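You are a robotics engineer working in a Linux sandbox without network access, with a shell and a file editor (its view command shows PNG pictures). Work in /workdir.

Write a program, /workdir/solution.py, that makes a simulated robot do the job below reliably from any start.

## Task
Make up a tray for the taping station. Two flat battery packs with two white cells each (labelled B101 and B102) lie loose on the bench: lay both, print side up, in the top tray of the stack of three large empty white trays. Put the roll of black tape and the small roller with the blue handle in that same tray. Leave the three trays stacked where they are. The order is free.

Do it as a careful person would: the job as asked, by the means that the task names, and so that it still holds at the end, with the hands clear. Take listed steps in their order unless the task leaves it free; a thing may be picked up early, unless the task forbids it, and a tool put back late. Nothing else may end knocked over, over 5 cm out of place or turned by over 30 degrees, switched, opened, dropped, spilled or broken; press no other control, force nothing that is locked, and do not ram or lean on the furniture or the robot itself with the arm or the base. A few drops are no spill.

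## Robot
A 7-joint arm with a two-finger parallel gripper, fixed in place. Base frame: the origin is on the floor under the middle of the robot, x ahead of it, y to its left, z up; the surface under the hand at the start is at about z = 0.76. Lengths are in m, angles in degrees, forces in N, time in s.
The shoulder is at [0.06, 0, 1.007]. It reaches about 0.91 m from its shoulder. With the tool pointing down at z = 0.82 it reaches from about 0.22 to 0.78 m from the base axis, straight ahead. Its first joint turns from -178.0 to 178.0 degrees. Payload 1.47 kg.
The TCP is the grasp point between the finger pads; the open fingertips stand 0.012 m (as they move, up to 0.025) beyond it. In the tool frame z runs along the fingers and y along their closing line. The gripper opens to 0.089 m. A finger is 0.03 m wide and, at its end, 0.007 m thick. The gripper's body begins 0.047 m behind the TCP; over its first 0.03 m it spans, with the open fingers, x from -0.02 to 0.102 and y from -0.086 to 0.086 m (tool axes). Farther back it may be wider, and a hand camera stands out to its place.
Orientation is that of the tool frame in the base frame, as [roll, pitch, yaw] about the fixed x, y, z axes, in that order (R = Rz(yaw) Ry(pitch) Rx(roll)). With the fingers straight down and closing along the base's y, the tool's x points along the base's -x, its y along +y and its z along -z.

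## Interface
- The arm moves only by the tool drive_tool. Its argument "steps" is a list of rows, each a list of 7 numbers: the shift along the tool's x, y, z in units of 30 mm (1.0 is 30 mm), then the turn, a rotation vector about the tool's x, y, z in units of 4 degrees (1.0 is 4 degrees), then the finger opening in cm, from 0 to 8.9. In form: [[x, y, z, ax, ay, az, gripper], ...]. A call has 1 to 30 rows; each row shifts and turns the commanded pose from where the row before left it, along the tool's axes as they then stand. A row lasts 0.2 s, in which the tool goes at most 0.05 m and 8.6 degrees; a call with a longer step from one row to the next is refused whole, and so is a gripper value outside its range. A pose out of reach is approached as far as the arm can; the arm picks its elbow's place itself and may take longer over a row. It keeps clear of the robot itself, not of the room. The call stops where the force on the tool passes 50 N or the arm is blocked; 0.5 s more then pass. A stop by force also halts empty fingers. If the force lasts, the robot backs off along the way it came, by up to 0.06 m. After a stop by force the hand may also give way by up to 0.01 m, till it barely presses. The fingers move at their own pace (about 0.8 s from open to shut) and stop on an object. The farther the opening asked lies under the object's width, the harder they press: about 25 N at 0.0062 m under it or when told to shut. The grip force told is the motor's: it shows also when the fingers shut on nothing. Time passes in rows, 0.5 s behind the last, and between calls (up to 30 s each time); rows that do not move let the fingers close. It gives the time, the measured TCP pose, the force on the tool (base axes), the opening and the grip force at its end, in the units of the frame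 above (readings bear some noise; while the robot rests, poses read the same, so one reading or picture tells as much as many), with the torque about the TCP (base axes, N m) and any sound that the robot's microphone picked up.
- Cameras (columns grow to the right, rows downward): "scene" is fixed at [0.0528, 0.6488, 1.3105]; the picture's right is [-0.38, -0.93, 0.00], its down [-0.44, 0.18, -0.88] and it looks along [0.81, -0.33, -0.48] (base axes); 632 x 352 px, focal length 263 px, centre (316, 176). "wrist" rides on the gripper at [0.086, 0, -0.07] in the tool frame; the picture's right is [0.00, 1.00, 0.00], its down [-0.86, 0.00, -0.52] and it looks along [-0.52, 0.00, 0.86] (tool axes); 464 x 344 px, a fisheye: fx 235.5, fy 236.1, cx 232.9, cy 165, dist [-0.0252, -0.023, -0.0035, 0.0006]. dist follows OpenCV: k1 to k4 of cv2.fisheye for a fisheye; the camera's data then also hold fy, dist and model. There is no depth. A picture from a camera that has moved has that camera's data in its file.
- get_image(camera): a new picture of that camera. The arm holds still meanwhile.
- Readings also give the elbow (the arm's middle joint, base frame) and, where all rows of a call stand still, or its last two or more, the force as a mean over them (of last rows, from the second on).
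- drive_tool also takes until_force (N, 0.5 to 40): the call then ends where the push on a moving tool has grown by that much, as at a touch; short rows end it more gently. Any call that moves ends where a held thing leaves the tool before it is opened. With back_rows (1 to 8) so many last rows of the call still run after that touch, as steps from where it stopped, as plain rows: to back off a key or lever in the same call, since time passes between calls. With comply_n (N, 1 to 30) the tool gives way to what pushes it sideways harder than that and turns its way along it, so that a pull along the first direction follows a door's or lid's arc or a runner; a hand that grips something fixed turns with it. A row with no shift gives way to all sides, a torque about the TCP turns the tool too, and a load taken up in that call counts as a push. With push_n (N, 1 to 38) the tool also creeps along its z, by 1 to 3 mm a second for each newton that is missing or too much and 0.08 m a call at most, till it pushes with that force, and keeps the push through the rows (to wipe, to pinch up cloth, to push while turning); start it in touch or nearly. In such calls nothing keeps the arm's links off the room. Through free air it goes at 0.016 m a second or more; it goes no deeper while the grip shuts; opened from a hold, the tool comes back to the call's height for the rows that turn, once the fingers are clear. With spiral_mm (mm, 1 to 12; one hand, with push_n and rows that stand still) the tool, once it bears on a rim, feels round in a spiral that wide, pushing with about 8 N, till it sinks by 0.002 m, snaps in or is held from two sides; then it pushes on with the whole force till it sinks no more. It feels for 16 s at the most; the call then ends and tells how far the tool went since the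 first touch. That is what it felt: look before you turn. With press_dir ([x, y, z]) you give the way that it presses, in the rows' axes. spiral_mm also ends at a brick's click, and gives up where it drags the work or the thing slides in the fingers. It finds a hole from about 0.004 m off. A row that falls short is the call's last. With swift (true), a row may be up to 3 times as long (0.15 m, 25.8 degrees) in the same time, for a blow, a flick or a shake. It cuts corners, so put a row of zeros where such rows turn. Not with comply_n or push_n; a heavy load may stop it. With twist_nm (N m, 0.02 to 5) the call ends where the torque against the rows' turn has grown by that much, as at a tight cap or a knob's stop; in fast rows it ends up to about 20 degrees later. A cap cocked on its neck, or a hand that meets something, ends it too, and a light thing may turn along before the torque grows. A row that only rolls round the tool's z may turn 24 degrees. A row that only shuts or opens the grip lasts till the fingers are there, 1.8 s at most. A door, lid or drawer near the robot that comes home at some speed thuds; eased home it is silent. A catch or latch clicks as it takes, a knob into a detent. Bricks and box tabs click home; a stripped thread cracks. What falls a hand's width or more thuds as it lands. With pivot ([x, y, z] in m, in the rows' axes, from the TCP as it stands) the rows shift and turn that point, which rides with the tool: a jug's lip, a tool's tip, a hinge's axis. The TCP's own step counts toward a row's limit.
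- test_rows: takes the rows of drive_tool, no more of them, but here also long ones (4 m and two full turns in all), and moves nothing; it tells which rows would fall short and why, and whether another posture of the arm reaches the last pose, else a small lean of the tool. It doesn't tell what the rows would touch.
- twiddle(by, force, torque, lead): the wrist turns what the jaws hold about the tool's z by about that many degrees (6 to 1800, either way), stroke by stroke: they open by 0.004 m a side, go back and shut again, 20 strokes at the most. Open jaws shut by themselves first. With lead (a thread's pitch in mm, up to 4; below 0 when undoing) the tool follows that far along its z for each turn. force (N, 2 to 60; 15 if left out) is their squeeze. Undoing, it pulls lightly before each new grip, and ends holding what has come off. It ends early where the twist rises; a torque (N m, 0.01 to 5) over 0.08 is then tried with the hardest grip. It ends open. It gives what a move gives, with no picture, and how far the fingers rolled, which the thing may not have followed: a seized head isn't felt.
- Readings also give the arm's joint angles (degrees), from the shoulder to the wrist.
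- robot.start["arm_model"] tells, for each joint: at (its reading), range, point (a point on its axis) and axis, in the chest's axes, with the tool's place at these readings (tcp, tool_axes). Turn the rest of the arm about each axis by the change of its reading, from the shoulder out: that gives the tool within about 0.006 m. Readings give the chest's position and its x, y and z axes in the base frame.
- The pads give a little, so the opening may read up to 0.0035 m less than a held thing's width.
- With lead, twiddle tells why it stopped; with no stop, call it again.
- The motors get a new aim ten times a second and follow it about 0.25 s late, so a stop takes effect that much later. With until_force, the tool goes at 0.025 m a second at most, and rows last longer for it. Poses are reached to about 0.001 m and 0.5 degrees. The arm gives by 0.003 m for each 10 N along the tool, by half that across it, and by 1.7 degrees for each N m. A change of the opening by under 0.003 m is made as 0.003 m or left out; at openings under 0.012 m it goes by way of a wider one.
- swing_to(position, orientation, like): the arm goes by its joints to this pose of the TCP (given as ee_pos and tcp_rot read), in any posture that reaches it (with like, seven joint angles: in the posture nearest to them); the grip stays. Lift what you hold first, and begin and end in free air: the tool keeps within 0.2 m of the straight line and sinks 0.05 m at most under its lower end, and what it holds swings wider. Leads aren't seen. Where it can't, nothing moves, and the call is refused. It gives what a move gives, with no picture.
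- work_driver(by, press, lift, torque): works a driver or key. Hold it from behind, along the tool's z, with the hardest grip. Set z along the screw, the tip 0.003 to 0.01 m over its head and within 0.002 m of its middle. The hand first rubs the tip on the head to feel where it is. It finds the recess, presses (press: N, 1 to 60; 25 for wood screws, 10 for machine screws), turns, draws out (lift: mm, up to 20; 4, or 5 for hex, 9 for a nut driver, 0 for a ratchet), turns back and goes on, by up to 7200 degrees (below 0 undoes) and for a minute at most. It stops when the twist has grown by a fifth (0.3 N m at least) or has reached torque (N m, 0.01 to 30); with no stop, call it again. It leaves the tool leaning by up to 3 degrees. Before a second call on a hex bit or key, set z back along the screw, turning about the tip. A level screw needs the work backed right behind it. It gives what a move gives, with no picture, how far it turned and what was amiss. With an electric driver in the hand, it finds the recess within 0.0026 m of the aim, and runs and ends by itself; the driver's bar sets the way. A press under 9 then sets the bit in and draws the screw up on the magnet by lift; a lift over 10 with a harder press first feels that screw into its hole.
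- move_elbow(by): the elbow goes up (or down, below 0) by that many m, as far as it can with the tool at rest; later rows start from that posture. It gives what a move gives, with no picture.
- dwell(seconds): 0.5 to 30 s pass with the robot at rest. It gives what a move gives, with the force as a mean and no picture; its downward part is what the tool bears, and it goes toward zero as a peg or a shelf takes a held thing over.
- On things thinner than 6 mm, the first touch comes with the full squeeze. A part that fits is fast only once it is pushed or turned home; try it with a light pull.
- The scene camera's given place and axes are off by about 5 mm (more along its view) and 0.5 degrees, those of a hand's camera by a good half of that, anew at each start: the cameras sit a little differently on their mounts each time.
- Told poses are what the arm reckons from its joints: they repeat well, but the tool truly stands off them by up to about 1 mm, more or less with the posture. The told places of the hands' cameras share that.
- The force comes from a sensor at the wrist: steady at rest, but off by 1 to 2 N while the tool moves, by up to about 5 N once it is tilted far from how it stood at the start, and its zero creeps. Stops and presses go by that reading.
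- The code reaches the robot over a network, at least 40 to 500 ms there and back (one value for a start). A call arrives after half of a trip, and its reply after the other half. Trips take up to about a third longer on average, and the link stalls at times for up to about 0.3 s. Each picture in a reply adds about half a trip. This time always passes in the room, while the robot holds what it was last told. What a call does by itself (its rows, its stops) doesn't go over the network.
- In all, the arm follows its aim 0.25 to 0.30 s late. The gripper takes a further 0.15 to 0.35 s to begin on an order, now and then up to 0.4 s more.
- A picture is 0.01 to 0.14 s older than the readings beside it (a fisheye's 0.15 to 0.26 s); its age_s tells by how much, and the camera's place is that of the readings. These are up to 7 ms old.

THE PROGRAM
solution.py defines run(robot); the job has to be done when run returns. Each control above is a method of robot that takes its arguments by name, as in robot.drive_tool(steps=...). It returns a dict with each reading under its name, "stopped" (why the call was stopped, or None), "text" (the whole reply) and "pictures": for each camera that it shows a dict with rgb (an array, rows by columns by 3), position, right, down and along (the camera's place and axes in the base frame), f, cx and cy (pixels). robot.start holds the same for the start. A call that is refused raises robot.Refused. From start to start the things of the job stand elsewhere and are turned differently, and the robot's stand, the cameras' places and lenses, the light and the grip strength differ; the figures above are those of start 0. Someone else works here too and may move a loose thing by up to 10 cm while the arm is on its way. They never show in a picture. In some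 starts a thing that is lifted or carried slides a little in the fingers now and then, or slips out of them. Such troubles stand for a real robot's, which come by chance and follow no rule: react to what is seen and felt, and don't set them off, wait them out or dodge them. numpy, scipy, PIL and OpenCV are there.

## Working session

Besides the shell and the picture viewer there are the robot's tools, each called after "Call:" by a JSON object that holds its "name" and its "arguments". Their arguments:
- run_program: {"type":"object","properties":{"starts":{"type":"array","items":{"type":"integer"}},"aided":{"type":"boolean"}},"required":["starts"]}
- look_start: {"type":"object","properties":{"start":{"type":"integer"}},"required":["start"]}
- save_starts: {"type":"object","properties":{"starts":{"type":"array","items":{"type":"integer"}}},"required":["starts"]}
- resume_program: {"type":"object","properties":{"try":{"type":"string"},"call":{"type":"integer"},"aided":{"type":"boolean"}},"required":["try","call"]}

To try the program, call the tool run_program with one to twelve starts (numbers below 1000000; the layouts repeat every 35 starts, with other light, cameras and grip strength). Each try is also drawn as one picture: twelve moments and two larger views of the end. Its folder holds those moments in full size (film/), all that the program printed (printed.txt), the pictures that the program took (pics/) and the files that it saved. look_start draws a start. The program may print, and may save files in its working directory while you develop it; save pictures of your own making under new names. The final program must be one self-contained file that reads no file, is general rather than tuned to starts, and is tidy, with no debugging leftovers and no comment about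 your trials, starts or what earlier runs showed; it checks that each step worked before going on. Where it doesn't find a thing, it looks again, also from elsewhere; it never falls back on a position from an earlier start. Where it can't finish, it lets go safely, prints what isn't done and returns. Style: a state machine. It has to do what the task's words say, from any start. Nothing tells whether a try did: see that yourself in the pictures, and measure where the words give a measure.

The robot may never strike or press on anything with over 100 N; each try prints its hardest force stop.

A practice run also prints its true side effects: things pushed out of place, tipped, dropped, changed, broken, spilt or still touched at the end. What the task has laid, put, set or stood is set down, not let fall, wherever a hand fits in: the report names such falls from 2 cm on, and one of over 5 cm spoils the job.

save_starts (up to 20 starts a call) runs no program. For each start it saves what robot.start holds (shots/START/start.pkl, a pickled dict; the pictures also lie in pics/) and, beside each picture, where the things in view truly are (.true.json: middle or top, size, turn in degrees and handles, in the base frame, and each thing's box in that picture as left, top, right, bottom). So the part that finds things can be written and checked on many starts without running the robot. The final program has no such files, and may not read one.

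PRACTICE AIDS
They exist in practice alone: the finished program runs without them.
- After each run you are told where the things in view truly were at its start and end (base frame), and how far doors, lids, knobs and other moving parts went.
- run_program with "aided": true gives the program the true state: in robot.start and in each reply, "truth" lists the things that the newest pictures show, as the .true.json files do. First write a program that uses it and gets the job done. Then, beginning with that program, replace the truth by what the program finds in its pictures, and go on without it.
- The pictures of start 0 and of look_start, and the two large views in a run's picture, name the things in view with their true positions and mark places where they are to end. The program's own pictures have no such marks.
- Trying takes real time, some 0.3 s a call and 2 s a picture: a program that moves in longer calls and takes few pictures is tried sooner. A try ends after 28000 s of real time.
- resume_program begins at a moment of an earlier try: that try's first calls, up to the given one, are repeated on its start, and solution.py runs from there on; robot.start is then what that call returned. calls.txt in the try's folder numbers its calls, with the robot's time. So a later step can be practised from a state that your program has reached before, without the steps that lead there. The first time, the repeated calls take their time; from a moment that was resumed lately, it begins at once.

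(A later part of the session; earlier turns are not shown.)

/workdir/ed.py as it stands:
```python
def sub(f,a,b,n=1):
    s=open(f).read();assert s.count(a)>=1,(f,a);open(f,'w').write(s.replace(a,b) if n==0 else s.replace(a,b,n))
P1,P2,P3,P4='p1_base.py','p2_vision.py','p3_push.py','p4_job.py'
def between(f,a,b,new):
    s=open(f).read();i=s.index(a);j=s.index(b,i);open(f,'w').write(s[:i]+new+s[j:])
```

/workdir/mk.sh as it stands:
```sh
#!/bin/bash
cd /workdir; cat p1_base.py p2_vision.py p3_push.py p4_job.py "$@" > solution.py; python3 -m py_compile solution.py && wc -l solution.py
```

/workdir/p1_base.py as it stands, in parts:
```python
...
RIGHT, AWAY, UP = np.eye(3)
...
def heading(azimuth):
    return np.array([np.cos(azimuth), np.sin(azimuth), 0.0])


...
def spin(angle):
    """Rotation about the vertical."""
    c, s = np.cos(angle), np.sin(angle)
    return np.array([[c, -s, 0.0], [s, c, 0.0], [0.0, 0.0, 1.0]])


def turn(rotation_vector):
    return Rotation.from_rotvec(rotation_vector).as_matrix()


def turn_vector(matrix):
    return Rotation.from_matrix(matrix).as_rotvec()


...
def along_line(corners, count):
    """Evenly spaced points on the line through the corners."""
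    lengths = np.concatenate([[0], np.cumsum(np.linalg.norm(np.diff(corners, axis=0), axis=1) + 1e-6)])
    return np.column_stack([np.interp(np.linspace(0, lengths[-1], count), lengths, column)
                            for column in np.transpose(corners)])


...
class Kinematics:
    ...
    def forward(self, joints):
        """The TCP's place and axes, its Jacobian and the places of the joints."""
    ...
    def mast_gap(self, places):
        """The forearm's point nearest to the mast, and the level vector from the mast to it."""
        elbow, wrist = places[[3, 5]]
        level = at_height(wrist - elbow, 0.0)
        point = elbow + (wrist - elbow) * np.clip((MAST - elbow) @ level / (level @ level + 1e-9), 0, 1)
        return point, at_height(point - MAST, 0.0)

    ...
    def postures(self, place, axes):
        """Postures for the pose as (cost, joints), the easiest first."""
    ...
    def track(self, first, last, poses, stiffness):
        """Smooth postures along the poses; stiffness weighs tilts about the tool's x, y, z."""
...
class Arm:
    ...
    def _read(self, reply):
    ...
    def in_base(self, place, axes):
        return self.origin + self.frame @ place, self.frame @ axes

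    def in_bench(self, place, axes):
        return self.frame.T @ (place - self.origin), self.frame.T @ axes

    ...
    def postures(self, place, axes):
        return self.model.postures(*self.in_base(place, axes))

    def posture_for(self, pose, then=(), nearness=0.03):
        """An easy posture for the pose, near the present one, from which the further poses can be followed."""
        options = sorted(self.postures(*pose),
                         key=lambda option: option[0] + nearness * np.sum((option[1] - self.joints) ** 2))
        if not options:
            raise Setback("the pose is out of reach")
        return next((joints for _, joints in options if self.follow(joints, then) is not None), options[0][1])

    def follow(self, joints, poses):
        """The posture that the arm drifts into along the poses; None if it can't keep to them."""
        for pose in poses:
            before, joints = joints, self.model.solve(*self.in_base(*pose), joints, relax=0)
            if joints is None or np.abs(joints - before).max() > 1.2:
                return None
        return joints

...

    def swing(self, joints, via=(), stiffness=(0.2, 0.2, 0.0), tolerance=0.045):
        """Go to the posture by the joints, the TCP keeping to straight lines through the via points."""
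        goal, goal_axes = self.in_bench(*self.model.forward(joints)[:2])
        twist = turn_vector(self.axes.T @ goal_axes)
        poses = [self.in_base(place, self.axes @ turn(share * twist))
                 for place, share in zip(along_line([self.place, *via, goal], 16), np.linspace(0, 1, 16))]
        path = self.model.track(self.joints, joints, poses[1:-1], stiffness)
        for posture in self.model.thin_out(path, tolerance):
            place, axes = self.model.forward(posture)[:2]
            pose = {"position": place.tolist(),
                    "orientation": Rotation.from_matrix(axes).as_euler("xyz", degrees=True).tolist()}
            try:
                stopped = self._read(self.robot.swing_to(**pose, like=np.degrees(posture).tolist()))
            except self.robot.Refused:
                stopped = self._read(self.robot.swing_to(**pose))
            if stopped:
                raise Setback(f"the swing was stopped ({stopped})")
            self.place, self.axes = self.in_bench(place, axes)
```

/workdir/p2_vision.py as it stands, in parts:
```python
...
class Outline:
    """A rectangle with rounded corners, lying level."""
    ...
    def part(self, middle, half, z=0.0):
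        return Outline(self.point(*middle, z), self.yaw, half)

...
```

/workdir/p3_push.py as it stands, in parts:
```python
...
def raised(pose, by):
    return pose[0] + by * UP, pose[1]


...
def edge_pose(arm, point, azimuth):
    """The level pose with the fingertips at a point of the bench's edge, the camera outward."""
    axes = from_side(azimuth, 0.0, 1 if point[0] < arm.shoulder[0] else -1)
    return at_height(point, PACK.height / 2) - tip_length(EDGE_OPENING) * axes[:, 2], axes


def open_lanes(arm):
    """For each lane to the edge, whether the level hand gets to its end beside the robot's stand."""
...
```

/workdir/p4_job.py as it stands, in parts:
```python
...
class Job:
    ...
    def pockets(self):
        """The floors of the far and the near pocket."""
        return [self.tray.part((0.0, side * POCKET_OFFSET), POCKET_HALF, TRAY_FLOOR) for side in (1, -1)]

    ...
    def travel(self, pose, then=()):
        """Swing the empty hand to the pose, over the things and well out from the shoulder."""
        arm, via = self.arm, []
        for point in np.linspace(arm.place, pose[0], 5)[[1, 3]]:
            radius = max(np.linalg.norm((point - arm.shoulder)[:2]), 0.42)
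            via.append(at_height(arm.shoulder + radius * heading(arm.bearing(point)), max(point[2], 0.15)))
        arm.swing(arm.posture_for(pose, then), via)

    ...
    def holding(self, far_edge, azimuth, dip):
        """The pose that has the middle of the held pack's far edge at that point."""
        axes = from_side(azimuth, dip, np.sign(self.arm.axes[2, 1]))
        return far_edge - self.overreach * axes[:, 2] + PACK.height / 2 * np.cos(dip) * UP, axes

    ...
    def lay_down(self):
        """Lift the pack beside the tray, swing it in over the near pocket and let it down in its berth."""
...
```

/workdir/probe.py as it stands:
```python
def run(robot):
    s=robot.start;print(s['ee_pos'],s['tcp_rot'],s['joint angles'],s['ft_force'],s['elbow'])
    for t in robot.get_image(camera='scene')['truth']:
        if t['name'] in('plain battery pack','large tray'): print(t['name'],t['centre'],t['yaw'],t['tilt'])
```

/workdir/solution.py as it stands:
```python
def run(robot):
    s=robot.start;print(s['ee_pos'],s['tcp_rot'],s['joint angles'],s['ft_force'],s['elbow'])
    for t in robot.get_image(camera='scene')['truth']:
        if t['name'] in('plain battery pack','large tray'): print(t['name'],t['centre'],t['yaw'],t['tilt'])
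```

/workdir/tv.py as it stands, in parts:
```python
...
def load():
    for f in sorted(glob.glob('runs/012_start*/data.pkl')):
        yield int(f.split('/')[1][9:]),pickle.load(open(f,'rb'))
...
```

Call:
{"name": "resume_program", "arguments": {"try": "runs/037_start123", "call": 174, "aided": true}}

```text
start 123: the program ran to its end; ended at 357 s after 1 calls; force stops 0; side effects: pack tipped; pack tape tipped; pack is still touched; picture: runs/039_start123/film.png
truly, at the start (base frame, m): plain battery pack middle [0.212, 0.566, 0.763], turned 45.0 degrees; large tray middle [0.573, 0.368, 0.794], turned -45.0 degrees; plain battery pack middle [0.797, -0.104, 0.763], turned 178.0 degrees; insulating tape middle [0.272, 0.422, 0.769], turned -178.0 degrees; tape roller middle [0.863, 0.044, 0.769], turned 147.0 degrees; large battery tray middle [0.573, 0.368, 0.781], turned -45.0 degrees; large battery tray middle [0.573, 0.368, 0.768], turned -45.0 degrees; tape strip middle [0.71, 0.255, 0.761], turned -43.0 degrees; tape strip middle [0.722, 0.268, 0.761], turned -43.0 degrees; tape strip middle [0.734, 0.281, 0.761], turned -43.0 degrees; tape strip middle [0.747, 0.294, 0.761], turned -43.0 degrees; tape strip middle [0.759, 0.307, 0.761], turned -43.0 degrees; tape strip middle [0.761, 0.207, 0.761], turned -43.0 degrees; tape strip middle [0.772, 0.32, 0.761], turned -43.0 degrees; tape strip middle [0.773, 0.22, 0.761], turned -43.0 degrees; tape sheet middle [0.785, 0.283, 0.76], turned -43.0 degrees
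truly, at the end (base frame, m): plain battery pack middle [0.283, 0.485, 0.87], turned 135.0 degrees; large tray middle [0.573, 0.368, 0.794], turned -45.0 degrees; plain battery pack middle [0.652, 0.478, 0.792], turned 135.0 degrees; insulating tape middle [0.576, 0.431, 0.798], turned 164.0 degrees; tape roller middle [0.71, 0.36, 0.798], turned -136.0 degrees; laid tape strip middle [0.228, 0.504, 0.9], turned 135.0 degrees; lead of pack b one zero two middle [0.199, 0.506, 0.913], turned to -3.0 degrees (shut 0.0, open 90.0); carrier pad middle [0.434, 0.686, 0.771], turned -45.0 degrees; laptop base middle [0.434, 0.686, 0.788], turned -45.0 degrees; laid tape strip middle [0.587, 0.487, 0.795], turned 135.0 degrees; large battery tray middle [0.573, 0.368, 0.781], turned -45.0 degrees; large battery tray middle [0.573, 0.368, 0.768], turned -45.0 degrees; roller wheel middle [0.664, 0.314, 0.802], turned to -0.7 degrees (shut 0.0, open 360.0)
truly, parts that move: roller wheel turns from 0 (shut) to 360 (open) degrees: -0 at the start, -0.8 to 0.4 on the way, -0.7 at the end; probe clamp lever turns from -3 (shut) to 80 (open) degrees: 80 at the start, 80 to 80 on the way, 80 at the end; tester mode dial turns from 0 (shut) to 90 (open) degrees: 0 at the start, 0 to 0 on the way, 0 at the end; lead of pack b one zero two turns from 0 (shut) to 90 (open) degrees: -0.9 at the start, -3.2 to -0.9 on the way, -3 at the end
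[0.2599, 0.4634, 0.9016] [135.1, 0.2, 134.2] [-21.4, 37.0, 96.2, 141.2, -105.2, 48.9, 12.2] [-0.4, 0.0, -1.8] [0.2391, -0.0142, 1.2438]
plain battery pack [0.283, 0.485, 0.87] 135.0 45
large tray [0.573, 0.368, 0.794] -45.0 0
plain battery pack [0.652, 0.478, 0.792] 135.0 0
```

```bash
cd /workdir && ./mk.sh && cmp solution.py sol_v1_12of12.bak; python3 - <<'EOF'
import cv2,numpy as np
ims=[cv2.imread(f'runs/037_start123/pics/{n}_wrist.png') for n in (146,150,159)]
cv2.imwrite('v/a.png',np.hstack(ims))
EOF
sed -n 115,132p runs/037_start123/calls.txt | tr '\n' ';'; ls runs/037_start123/film | tr '\n' ' '
```

```text
1589 solution.py
115 230.3 s swing_to;116 230.6 s get_image;117 232.8 s swing_to;118 235.2 s drive_tool;119 235.4 s get_image;120 238.9 s drive_tool;121 241.1 s drive_tool;122 247.8 s drive_tool;123 249.6 s drive_tool;124 251.2 s drive_tool;125 253.1 s swing_to;126 255.5 s drive_tool;127 255.8 s get_image;128 257.7 s swing_to;129 260.1 s drive_tool;130 260.3 s get_image;131 263.8 s drive_tool;132 266.0 s drive_tool;00_0s.png 01_26s.png 02_45s.png 03_67s.png 04_90s.png 05_110s.png 06_140s.png 07_167s.png 08_211s.png 09_264s.png 10_312s.png 11_389s.png 
```

View /workdir/v/a.png

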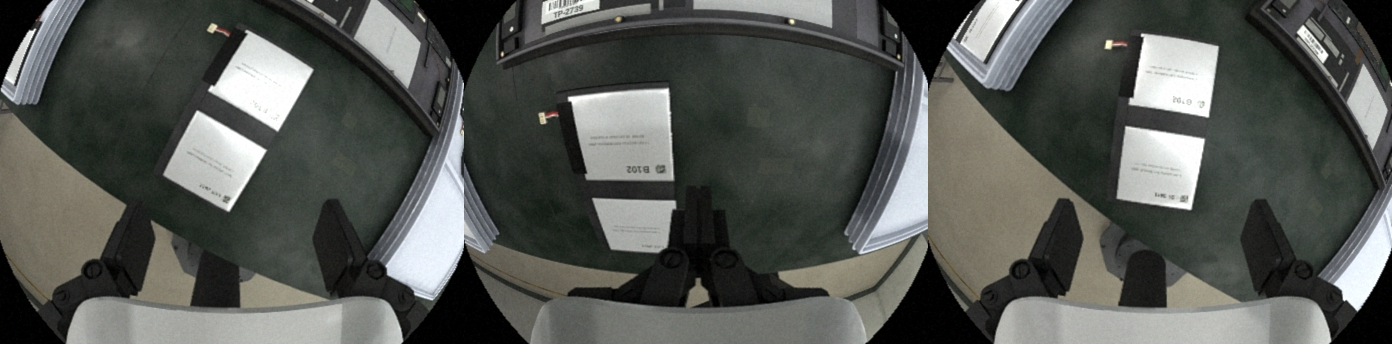

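```bash
cd /workdir && ls shots | tr '\n' ' '; cat > t14.py <<'EOF'
import pickle
exec(open('solution.py').read())
class R:
    start=pickle.load(open('shots/18/start.pkl','rb'));Refused=KeyError
    def swing_to(s,position,orientation,like):
        print(np.round(like),np.round(position,3),np.round(orientation))
        return {'joint angles':like,'opening':.004,'ee_pos':position,'tcp_rot':orientation,'stopped':None}
r=R();j=Job(r);a=j.arm
a.origin=np.array([0.573,0.368,0.76])-0.262*heading(rad(45));a.frame=spin(rad(-45))
a._read({'joint angles':[-21.4,37.0,96.2,141.2,-105.2,48.9,12.2],'opening':.004,'ee_pos':[0.2599,0.4634,0.9016],'tcp_rot':[135.1,0.2,134.2],'stopped':None})
j.tray=Outline(0.262*AWAY,0,TRAY.half);j.overreach=0.09
a.glide=lambda *x,**k:None;j.let_down=lambda *x:None
print(np.degrees([a.model.low,a.model.high]).round());j.lay_down()
EOF
OMP_NUM_THREADS=1 python3 t14.py; cp probe.py solution.py
```

```text
0 1 10 11 12 13 14 15 16 17 18 19 2 20 21 22 23 24 25 26 27 28 29 3 30 31 32 33 34 4 5 6 7 8 9 [[-175. -116. -175.   -3. -175.  -62. -175.]
 [ 134.  118.  175.  181.  175.  178.  175.]]
[ -50.    3.   98.  143. -100.    4.   10.] [0.324 0.388 0.872] [142.   0. 136.]
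[-41. -16.  78. 146. -80. -17.  -7.] [0.354 0.362 0.885] [142.   0. 135.]
[-32.  -8.  60. 154. -54. -21. -45.] [0.406 0.317 0.902] [137.  -0. 135.]
[-25.  -3.  49. 155. -48. -22. -57.] [0.43  0.293 0.902] [136.  -0. 135.]
[-17.   1.  39. 153. -43. -22. -66.] [0.455 0.283 0.901] [135.   0. 134.]
[  1.  11.  28. 141. -28. -16. -78.] [0.504 0.331 0.901] [135.  -0. 135.]
[ 19.  25.  18. 120.  -7.  -8. -95.] [0.577 0.404 0.9  ] [135.   0. 135.]
[  29.   35.   12.  103.    7.   -2. -106.] [0.625 0.453 0.9  ] [135.   0. 135.]
```

Call:
{"name": "resume_program", "arguments": {"try": "runs/037_start123", "call": 176, "aided": true}}

```text
start 123: the program ran to its end; ended at 360 s after 1 calls; force stops 0; side effects: pack tipped; pack tape tipped; pack is still touched; picture: runs/040_start123/film.png
truly, at the start (base frame, m): plain battery pack middle [0.212, 0.566, 0.763], turned 45.0 degrees; large tray middle [0.573, 0.368, 0.794], turned -45.0 degrees; plain battery pack middle [0.797, -0.104, 0.763], turned 178.0 degrees; insulating tape middle [0.272, 0.422, 0.769], turned -178.0 degrees; tape roller middle [0.863, 0.044, 0.769], turned 147.0 degrees; large battery tray middle [0.573, 0.368, 0.781], turned -45.0 degrees; large battery tray middle [0.573, 0.368, 0.768], turned -45.0 degrees; tape strip middle [0.71, 0.255, 0.761], turned -43.0 degrees; tape strip middle [0.722, 0.268, 0.761], turned -43.0 degrees; tape strip middle [0.734, 0.281, 0.761], turned -43.0 degrees; tape strip middle [0.747, 0.294, 0.761], turned -43.0 degrees; tape strip middle [0.759, 0.307, 0.761], turned -43.0 degrees; tape strip middle [0.761, 0.207, 0.761], turned -43.0 degrees; tape strip middle [0.772, 0.32, 0.761], turned -43.0 degrees; tape strip middle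 [0.773, 0.22, 0.761], turned -43.0 degrees; tape sheet middle [0.785, 0.283, 0.76], turned -43.0 degrees
truly, at the end (base frame, m): plain battery pack middle [0.309, 0.452, 0.847], turned 136.0 degrees; large tray middle [0.573, 0.368, 0.794], turned -45.0 degrees; plain battery pack middle [0.652, 0.478, 0.792], turned 135.0 degrees; insulating tape middle [0.576, 0.431, 0.798], turned 164.0 degrees; tape roller middle [0.71, 0.36, 0.798], turned -136.0 degrees; laid tape strip middle [0.255, 0.471, 0.879], turned 136.0 degrees; lead of pack b one zero two middle [0.227, 0.474, 0.894], turned to -3.0 degrees (shut 0.0, open 90.0); large battery tray middle [0.573, 0.368, 0.781], turned -45.0 degrees; carrier pad middle [0.434, 0.686, 0.771], turned -45.0 degrees; large battery tray middle [0.573, 0.368, 0.768], turned -45.0 degrees; laid tape strip middle [0.587, 0.487, 0.795], turned 135.0 degrees; laptop base middle [0.434, 0.686, 0.788], turned -45.0 degrees; roller wheel middle [0.664, 0.314, 0.802], turned to -0.7 degrees (shut 0.0, open 360.0)
truly, parts that move: lead of pack b one zero two turns from 0 (shut) to 90 (open) degrees: -3 at the start, -3 to -3 on the way, -3 at the end; roller wheel turns from 0 (shut) to 360 (open) degrees: -0.7 at the start, -0.7 to -0.7 on the way, -0.7 at the end
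[0.2875, 0.4318, 0.8816] [139.6, 0.1, 135.2] [-30.9, 18.2, 92.3, 142.0, -99.3, 24.6, 10.1] [-0.5, 0.3, -2.0] [0.1641, -0.0012, 1.2858]
plain battery pack [0.309, 0.452, 0.847] 136.0 49
large tray [0.573, 0.368, 0.794] -45.0 0
plain battery pack [0.652, 0.478, 0.792] 135.0 0
```

Call:
{"name": "resume_program", "arguments": {"try": "runs/037_start123", "call": 177, "aided": true}}

```text
start 123: the program ran to its end; ended at 361 s after 1 calls; force stops 0; side effects: pack tipped; pack tape tipped; pack is still touched; picture: runs/041_start123/film.png
truly, at the start (base frame, m): plain battery pack middle [0.212, 0.566, 0.763], turned 45.0 degrees; large tray middle [0.573, 0.368, 0.794], turned -45.0 degrees; plain battery pack middle [0.797, -0.104, 0.763], turned 178.0 degrees; insulating tape middle [0.272, 0.422, 0.769], turned -178.0 degrees; tape roller middle [0.863, 0.044, 0.769], turned 147.0 degrees; large battery tray middle [0.573, 0.368, 0.781], turned -45.0 degrees; large battery tray middle [0.573, 0.368, 0.768], turned -45.0 degrees; tape strip middle [0.71, 0.255, 0.761], turned -43.0 degrees; tape strip middle [0.722, 0.268, 0.761], turned -43.0 degrees; tape strip middle [0.734, 0.281, 0.761], turned -43.0 degrees; tape strip middle [0.747, 0.294, 0.761], turned -43.0 degrees; tape strip middle [0.759, 0.307, 0.761], turned -43.0 degrees; tape strip middle [0.761, 0.207, 0.761], turned -43.0 degrees; tape strip middle [0.772, 0.32, 0.761], turned -43.0 degrees; tape strip middle [0.773, 0.22, 0.761], turned -43.0 degrees; tape sheet middle [0.785, 0.283, 0.76], turned -43.0 degrees
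truly, at the end (base frame, m): plain battery pack middle [0.327, 0.433, 0.859], turned 134.0 degrees; large tray middle [0.576, 0.364, 0.794], turned -44.0 degrees; plain battery pack middle [0.652, 0.476, 0.792], turned 136.0 degrees; insulating tape middle [0.578, 0.427, 0.798], turned 165.0 degrees; tape roller middle [0.714, 0.358, 0.798], turned -134.0 degrees; laid tape strip middle [0.274, 0.455, 0.89], turned 134.0 degrees; lead of pack b one zero two middle [0.246, 0.458, 0.905], turned to -3.0 degrees (shut 0.0, open 90.0); large battery tray middle [0.576, 0.364, 0.781], turned -44.0 degrees; large battery tray middle [0.576, 0.364, 0.768], turned -44.0 degrees; laid tape strip middle [0.588, 0.483, 0.795], turned 136.0 degrees; carrier pad middle [0.434, 0.686, 0.771], turned -45.0 degrees; laptop base middle [0.434, 0.686, 0.788], turned -45.0 degrees; roller wheel middle [0.668, 0.312, 0.802], turned to -0.7 degrees (shut 0.0, open 360.0)
truly, parts that move: lead of pack b one zero two turns from 0 (shut) to 90 (open) degrees: -3 at the start, -3 to -3 on the way, -3 at the end; roller wheel turns from 0 (shut) to 360 (open) degrees: -0.7 at the start, -0.7 to -0.7 on the way, -0.7 at the end
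[0.3054, 0.4148, 0.8932] [139.8, 1.3, 133.8] [-19.2, -9.9, 71.4, 143.8, -82.0, -1.0, 3.5] [-0.9, -0.1, -1.4] [0.0441, 0.0578, 1.2978]
plain battery pack [0.327, 0.433, 0.859] 134.0 50
large tray [0.576, 0.364, 0.794] -44.0 0
plain battery pack [0.652, 0.476, 0.792] 136.0 0
```

```bash
cd /workdir && ./mk.sh
```

```text
1589 solution.py
```

```bash
cd /workdir && cat > t15.py <<'EOF'
import pickle,sys,time
src=open('solution.py').read()
for a,b in eval(sys.argv[1]):
    assert a in src,a;src=src.replace(a,b)
exec(src)
class R:
    Refused=KeyError
    def swing_to(s,position,orientation,like):
        s.L.append(rad(like));return {'joint angles':like,'opening':.004,'ee_pos':position,'tcp_rot':orientation,'stopped':None}
rng=np.random.default_rng(1);out=[]
for n,c,yaw in[(18,(.573,.368),-45),(9,(.608,.403),-45),(0,(.665,-.095),-90),(5,(.665,-.045),-90),(11,(.665,-.145),-90),(22,(.765,-.045),-90)]:
  r=R();r.start=pickle.load(open(f'shots/{n}/start.pkl','rb'));j=Job(r);a=j.arm;m=a.model
  a.origin=np.array([*c,0.76])-0.262*heading(rad(yaw+90));a.frame=spin(rad(yaw));j.tray=Outline(0.262*AWAY,0,TRAY.half);j.overreach=0.09
  a.glide=lambda *x,**k:None;j.let_down=lambda *x:None;lanes=LANES[open_lanes(a)]
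  cases=[]
  for u in lanes[::3]:
    P=edge_pose(a,np.array([u,0,0]),np.pi/2)
    for _,q in a.postures(*P)[:2]:
      a.axes=P[1];S=raised(j.holding(np.array([u,CARRY_LINE,0]),np.pi/2,rad(45)),.04);G=np.array([np.clip(u,-GATE,GATE),S[0][1],.1416])
      tw=turn_vector(P[1].T@S[1]);poses=[(P[0]+t*(S[0]-P[0]),P[1]@turn(t*tw)) for t in np.linspace(0,1,8)]+[(p,S[1]) for p in np.linspace(S[0],G,6)]
      q=a.follow(q,poses)
      if q is not None: cases.append(q)
  if n==18: cases.append(rad([-21.4,37.0,96.2,141.2,-105.2,48.9,12.2]))
  for q in cases:
    for st in([],[j.pockets()[0].part(BERTH,PACK.half)]):
      j.stowed[PACK]=st;a.joints=q;a.place,a.axes=a.in_bench(*m.forward(q)[:2]);r.L=[q];t0=time.time()
      try: j.lay_down()
      except Setback as e: print(n,e);continue
      dt=time.time()-t0;low=1;gap=1
      for q0,q1 in zip(r.L,r.L[1:]):
        for qq in np.linspace(q0,q1,8):
          F=m.forward(qq);p,A=a.in_bench(*F[:2]);low=min(low,*[(p+A@[x,0,.09])[2] for x in(-.095,.095)]);gap=min(gap,np.linalg.norm(m.mast_gap(F[3])[1]))
      out.append((low,len(r.L)-1,np.degrees(np.abs(np.diff(r.L,axis=0)).max()),gap,dt,np.degrees(np.array(r.L)[:,3].max()),np.degrees(np.array(r.L)[:,5].min())))
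o=np.array(out);print(sys.argv[1][-90:],'\n',len(o),'lowest',(np.sort(o[:,0])[:10]*1000).round(),'n<55',(o[:,0]<.055).sum(),'swings',o[:,1].mean().round(1),'jump',o[:,2].max().round(),'mast',o[:,3].min().round(3),'t',o[:,4].max().round(1),'j4',o[:,5].max().round(),'j6',o[:,6].min().round())
EOF
export OMP_NUM_THREADS=1; nproc
python3 t15.py "[]" &
python3 t15.py "[('for _ in range(30):','for _ in range(100):')]" &
python3 t15.py "[('for _ in range(30):','for _ in range(80):'),('60 * ','180 * '),('(6, 6, 6)','(18, 18, 18)')]" &
wait
```

```text
1
[('for _ in range(30):','for _ in range(100):')] 
 120 lowest [17. 28. 34. 35. 66. 67. 67. 67. 67. 67.] n<55 4 swings 5.6 jump 54.0 mast 0.12 t 0.6 j4 164.0 j6 -28.0
[] 
 120 lowest [17. 28. 29. 34. 66. 67. 67. 67. 67. 67.] n<55 4 swings 5.6 jump 54.0 mast 0.12 t 0.3 j4 164.0 j6 -28.0
r _ in range(30):','for _ in range(80):'),('60 * ','180 * '),('(6, 6, 6)','(18, 18, 18)')] 
 120 lowest [-3. 38. 45. 52. 52. 52. 52. 53. 54. 55.] n<55 9 swings 6.0 jump 66.0 mast 0.12 t 0.5 j4 164.0 j6 -31.0
```

```bash
cd /workdir && export OMP_NUM_THREADS=1
python3 t15.py "[('for _ in range(30):','for damping in np.geomspace(0.1, 10, 40):'),('0.1 * np.eye(7 * count)','damping * np.eye(7 * count)')]"
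python3 t15.py "[('for _ in range(30):','for damping in np.geomspace(0.1, 3, 40):'),('0.1 * np.eye(7 * count)','damping * np.eye(7 * count)')]"
```

```text
in np.geomspace(0.1, 10, 40):'),('0.1 * np.eye(7 * count)','damping * np.eye(7 * count)')] 
 120 lowest [29. 31. 48. 52. 66. 66. 67. 67. 67. 67.] n<55 4 swings 5.5 jump 54.0 mast 0.12 t 0.2 j4 164.0 j6 -28.0
 in np.geomspace(0.1, 3, 40):'),('0.1 * np.eye(7 * count)','damping * np.eye(7 * count)')] 
 120 lowest [29. 30. 43. 47. 66. 67. 67. 67. 67. 67.] n<55 4 swings 5.6 jump 54.0 mast 0.12 t 0.1 j4 164.0 j6 -28.0
```

```bash
cd /workdir && export OMP_NUM_THREADS=1
sed -i 's/^      out.append((low,/      if low<.055: print(n,len(st),round(low*1000),np.degrees(q).round(),np.degrees(r.L[-1]).round())\n      out.append((low,/' t15.py
python3 t15.py "[]"
python3 t15.py "[('arm.swing(posture, [entry],','arm.swing(posture, [],')]"
python3 t15.py "[('        arm.swing(posture, [entry],','        q=arm.follow(arm.joints,[(p,arm.axes) for p in along_line([arm.place,entry,above[0]],16)]+[above,pose,drawn_back])\n        if abs(arm.joints[2])>1.2 or q is None: print(np.degrees(arm.joints).round(),q is not None and np.degrees(q).round())\n        arm.swing(posture, [entry],')]" | head -20
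```

```text
18 0 17 [ -23.   33.   96.  141. -105.   44.   13.] [  29.   35.   12.  103.    7.   -2. -106.]
18 1 34 [ -23.   33.   96.  141. -105.   44.   13.] [ 19.   9.   6. 142. -45. -19. -62.]
18 0 28 [ -21.   37.   96.  141. -105.   49.   12.] [  29.   35.   12.  103.    7.   -2. -106.]
18 1 29 [ -21.   37.   96.  141. -105.   49.   12.] [ 19.   9.   6. 142. -45. -19. -62.]
[] 
 120 lowest [17. 28. 29. 34. 66. 67. 67. 67. 67. 67.] n<55 4 swings 5.6 jump 54.0 mast 0.12 t 0.1 j4 164.0 j6 -28.0
[('arm.swing(posture, [entry],','arm.swing(posture, [],')] 
 120 lowest [66. 67. 67. 67. 67. 68. 68. 68. 68. 69.] n<55 0 swings 3.6 jump 65.0 mast 0.12 t 0.1 j4 157.0 j6 -24.0
[ -23.   33.   96.  141. -105.   44.   13.] [ -20.   62.   62.  105. -116.   25.  -23.]
18 0 17 [ -23.   33.   96.  141. -105.   44.   13.] [  29.   35.   12.  103.    7.   -2. -106.]
[ -23.   33.   96.  141. -105.   44.   13.] [ -55.   54.   75.  142. -136.   27.   -8.]
18 1 34 [ -23.   33.   96.  141. -105.   44.   13.] [ 19.   9.   6. 142. -45. -19. -62.]
[ -3.  -2.  67. 139. -96.  12.  22.] False
[ -3.  -2.  67. 139. -96.  12.  22.] False
[ 17.  -1.  48. 139. -96.  13.  22.] False
[ 17.  -1.  48. 139. -96.  13.  22.] False
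[ 25.  -1.  40. 139. -97.  13.  22.] False
[ 25.  -1.  40. 139. -97.  13.  22.] False
[ -21.   37.   96.  141. -105.   49.   12.] [ -21.   65.   65.  106. -117.   28.  -25.]
18 0 28 [ -21.   37.   96.  141. -105.   49.   12.] [  29.   35.   12.  103.    7.   -2. -106.]
[ -21.   37.   96.  141. -105.   49.   12.] [ -56.   57.   76.  143. -135.   29.  -11.]
18 1 29 [ -21.   37.   96.  141. -105.   49.   12.] [ 19.   9.   6. 142. -45. -19. -62.]
[  -3.   17.   69.  131. -100.   26.   14.] [ 24.  47.   6.  91. -82.  -9. -23.]
[  -3.   17.   69.  131. -100.   26.   14.] [ -28.   35.   57.  128. -147.   12.   23.]
[ 19.   9.  45. 131. -97.  18.  16.] False
[ 33.   8.  31. 131. -96.  16.  17.] False
[ 42.   7.  21. 131. -96.  15.  17.] False
[ -5.  24.  10. 109.  66.  27.  -7.] False
```

```bash
cd /workdir && export OMP_NUM_THREADS=1 && cat > e_.py <<'EOF'
from ed import *
between(P1,'    def swing(self, joints','        for posture in self.model.thin_out','''    def swing(self, joints, routes, stiffness=(0.2, 0.2, 0.0), tolerance=0.045):
        """Go to the posture by the joints, on the first route of via points that the TCP can keep to."""
        goal, goal_axes = self.in_bench(*self.model.forward(joints)[:2])
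        twist = turn_vector(self.axes.T @ goal_axes)
        for via in routes:
            poses = [self.in_base(place, self.axes @ turn(share * twist))
                     for place, share in zip(along_line([self.place, *via, goal], 16), np.linspace(0, 1, 16))]
            path = self.model.track(self.joints, joints, poses[1:-1], stiffness)
            if all(np.linalg.norm(self.model.forward(posture)[0] - place) < tolerance
                   for posture, (place, _) in zip(path, poses)):
                break
''')
sub(P4,'arm.swing(arm.posture_for(pose, then), via)','arm.swing(arm.posture_for(pose, then), [via, np.add(via, 0.1 * UP)])')
sub(P4,'arm.swing(posture, [entry],','arm.swing(posture, [[entry], []],')
EOF
python3 e_.py; ./mk.sh; grep -n "\.swing(" solution.py; python3 t15.py "[]"
```

```text
1593 solution.py
1098:        arm.swing(arm.posture_for(pose, then), [via, np.add(via, 0.1 * UP)])
1523:        arm.swing(posture, [[entry], []], stiffness=(6, 6, 6), tolerance=0.008)
[] 
 120 lowest [66. 67. 67. 67. 67. 67. 67. 67. 68. 68.] n<55 0 swings 5.5 jump 54.0 mast 0.12 t 0.2 j4 164.0 j6 -28.0
```

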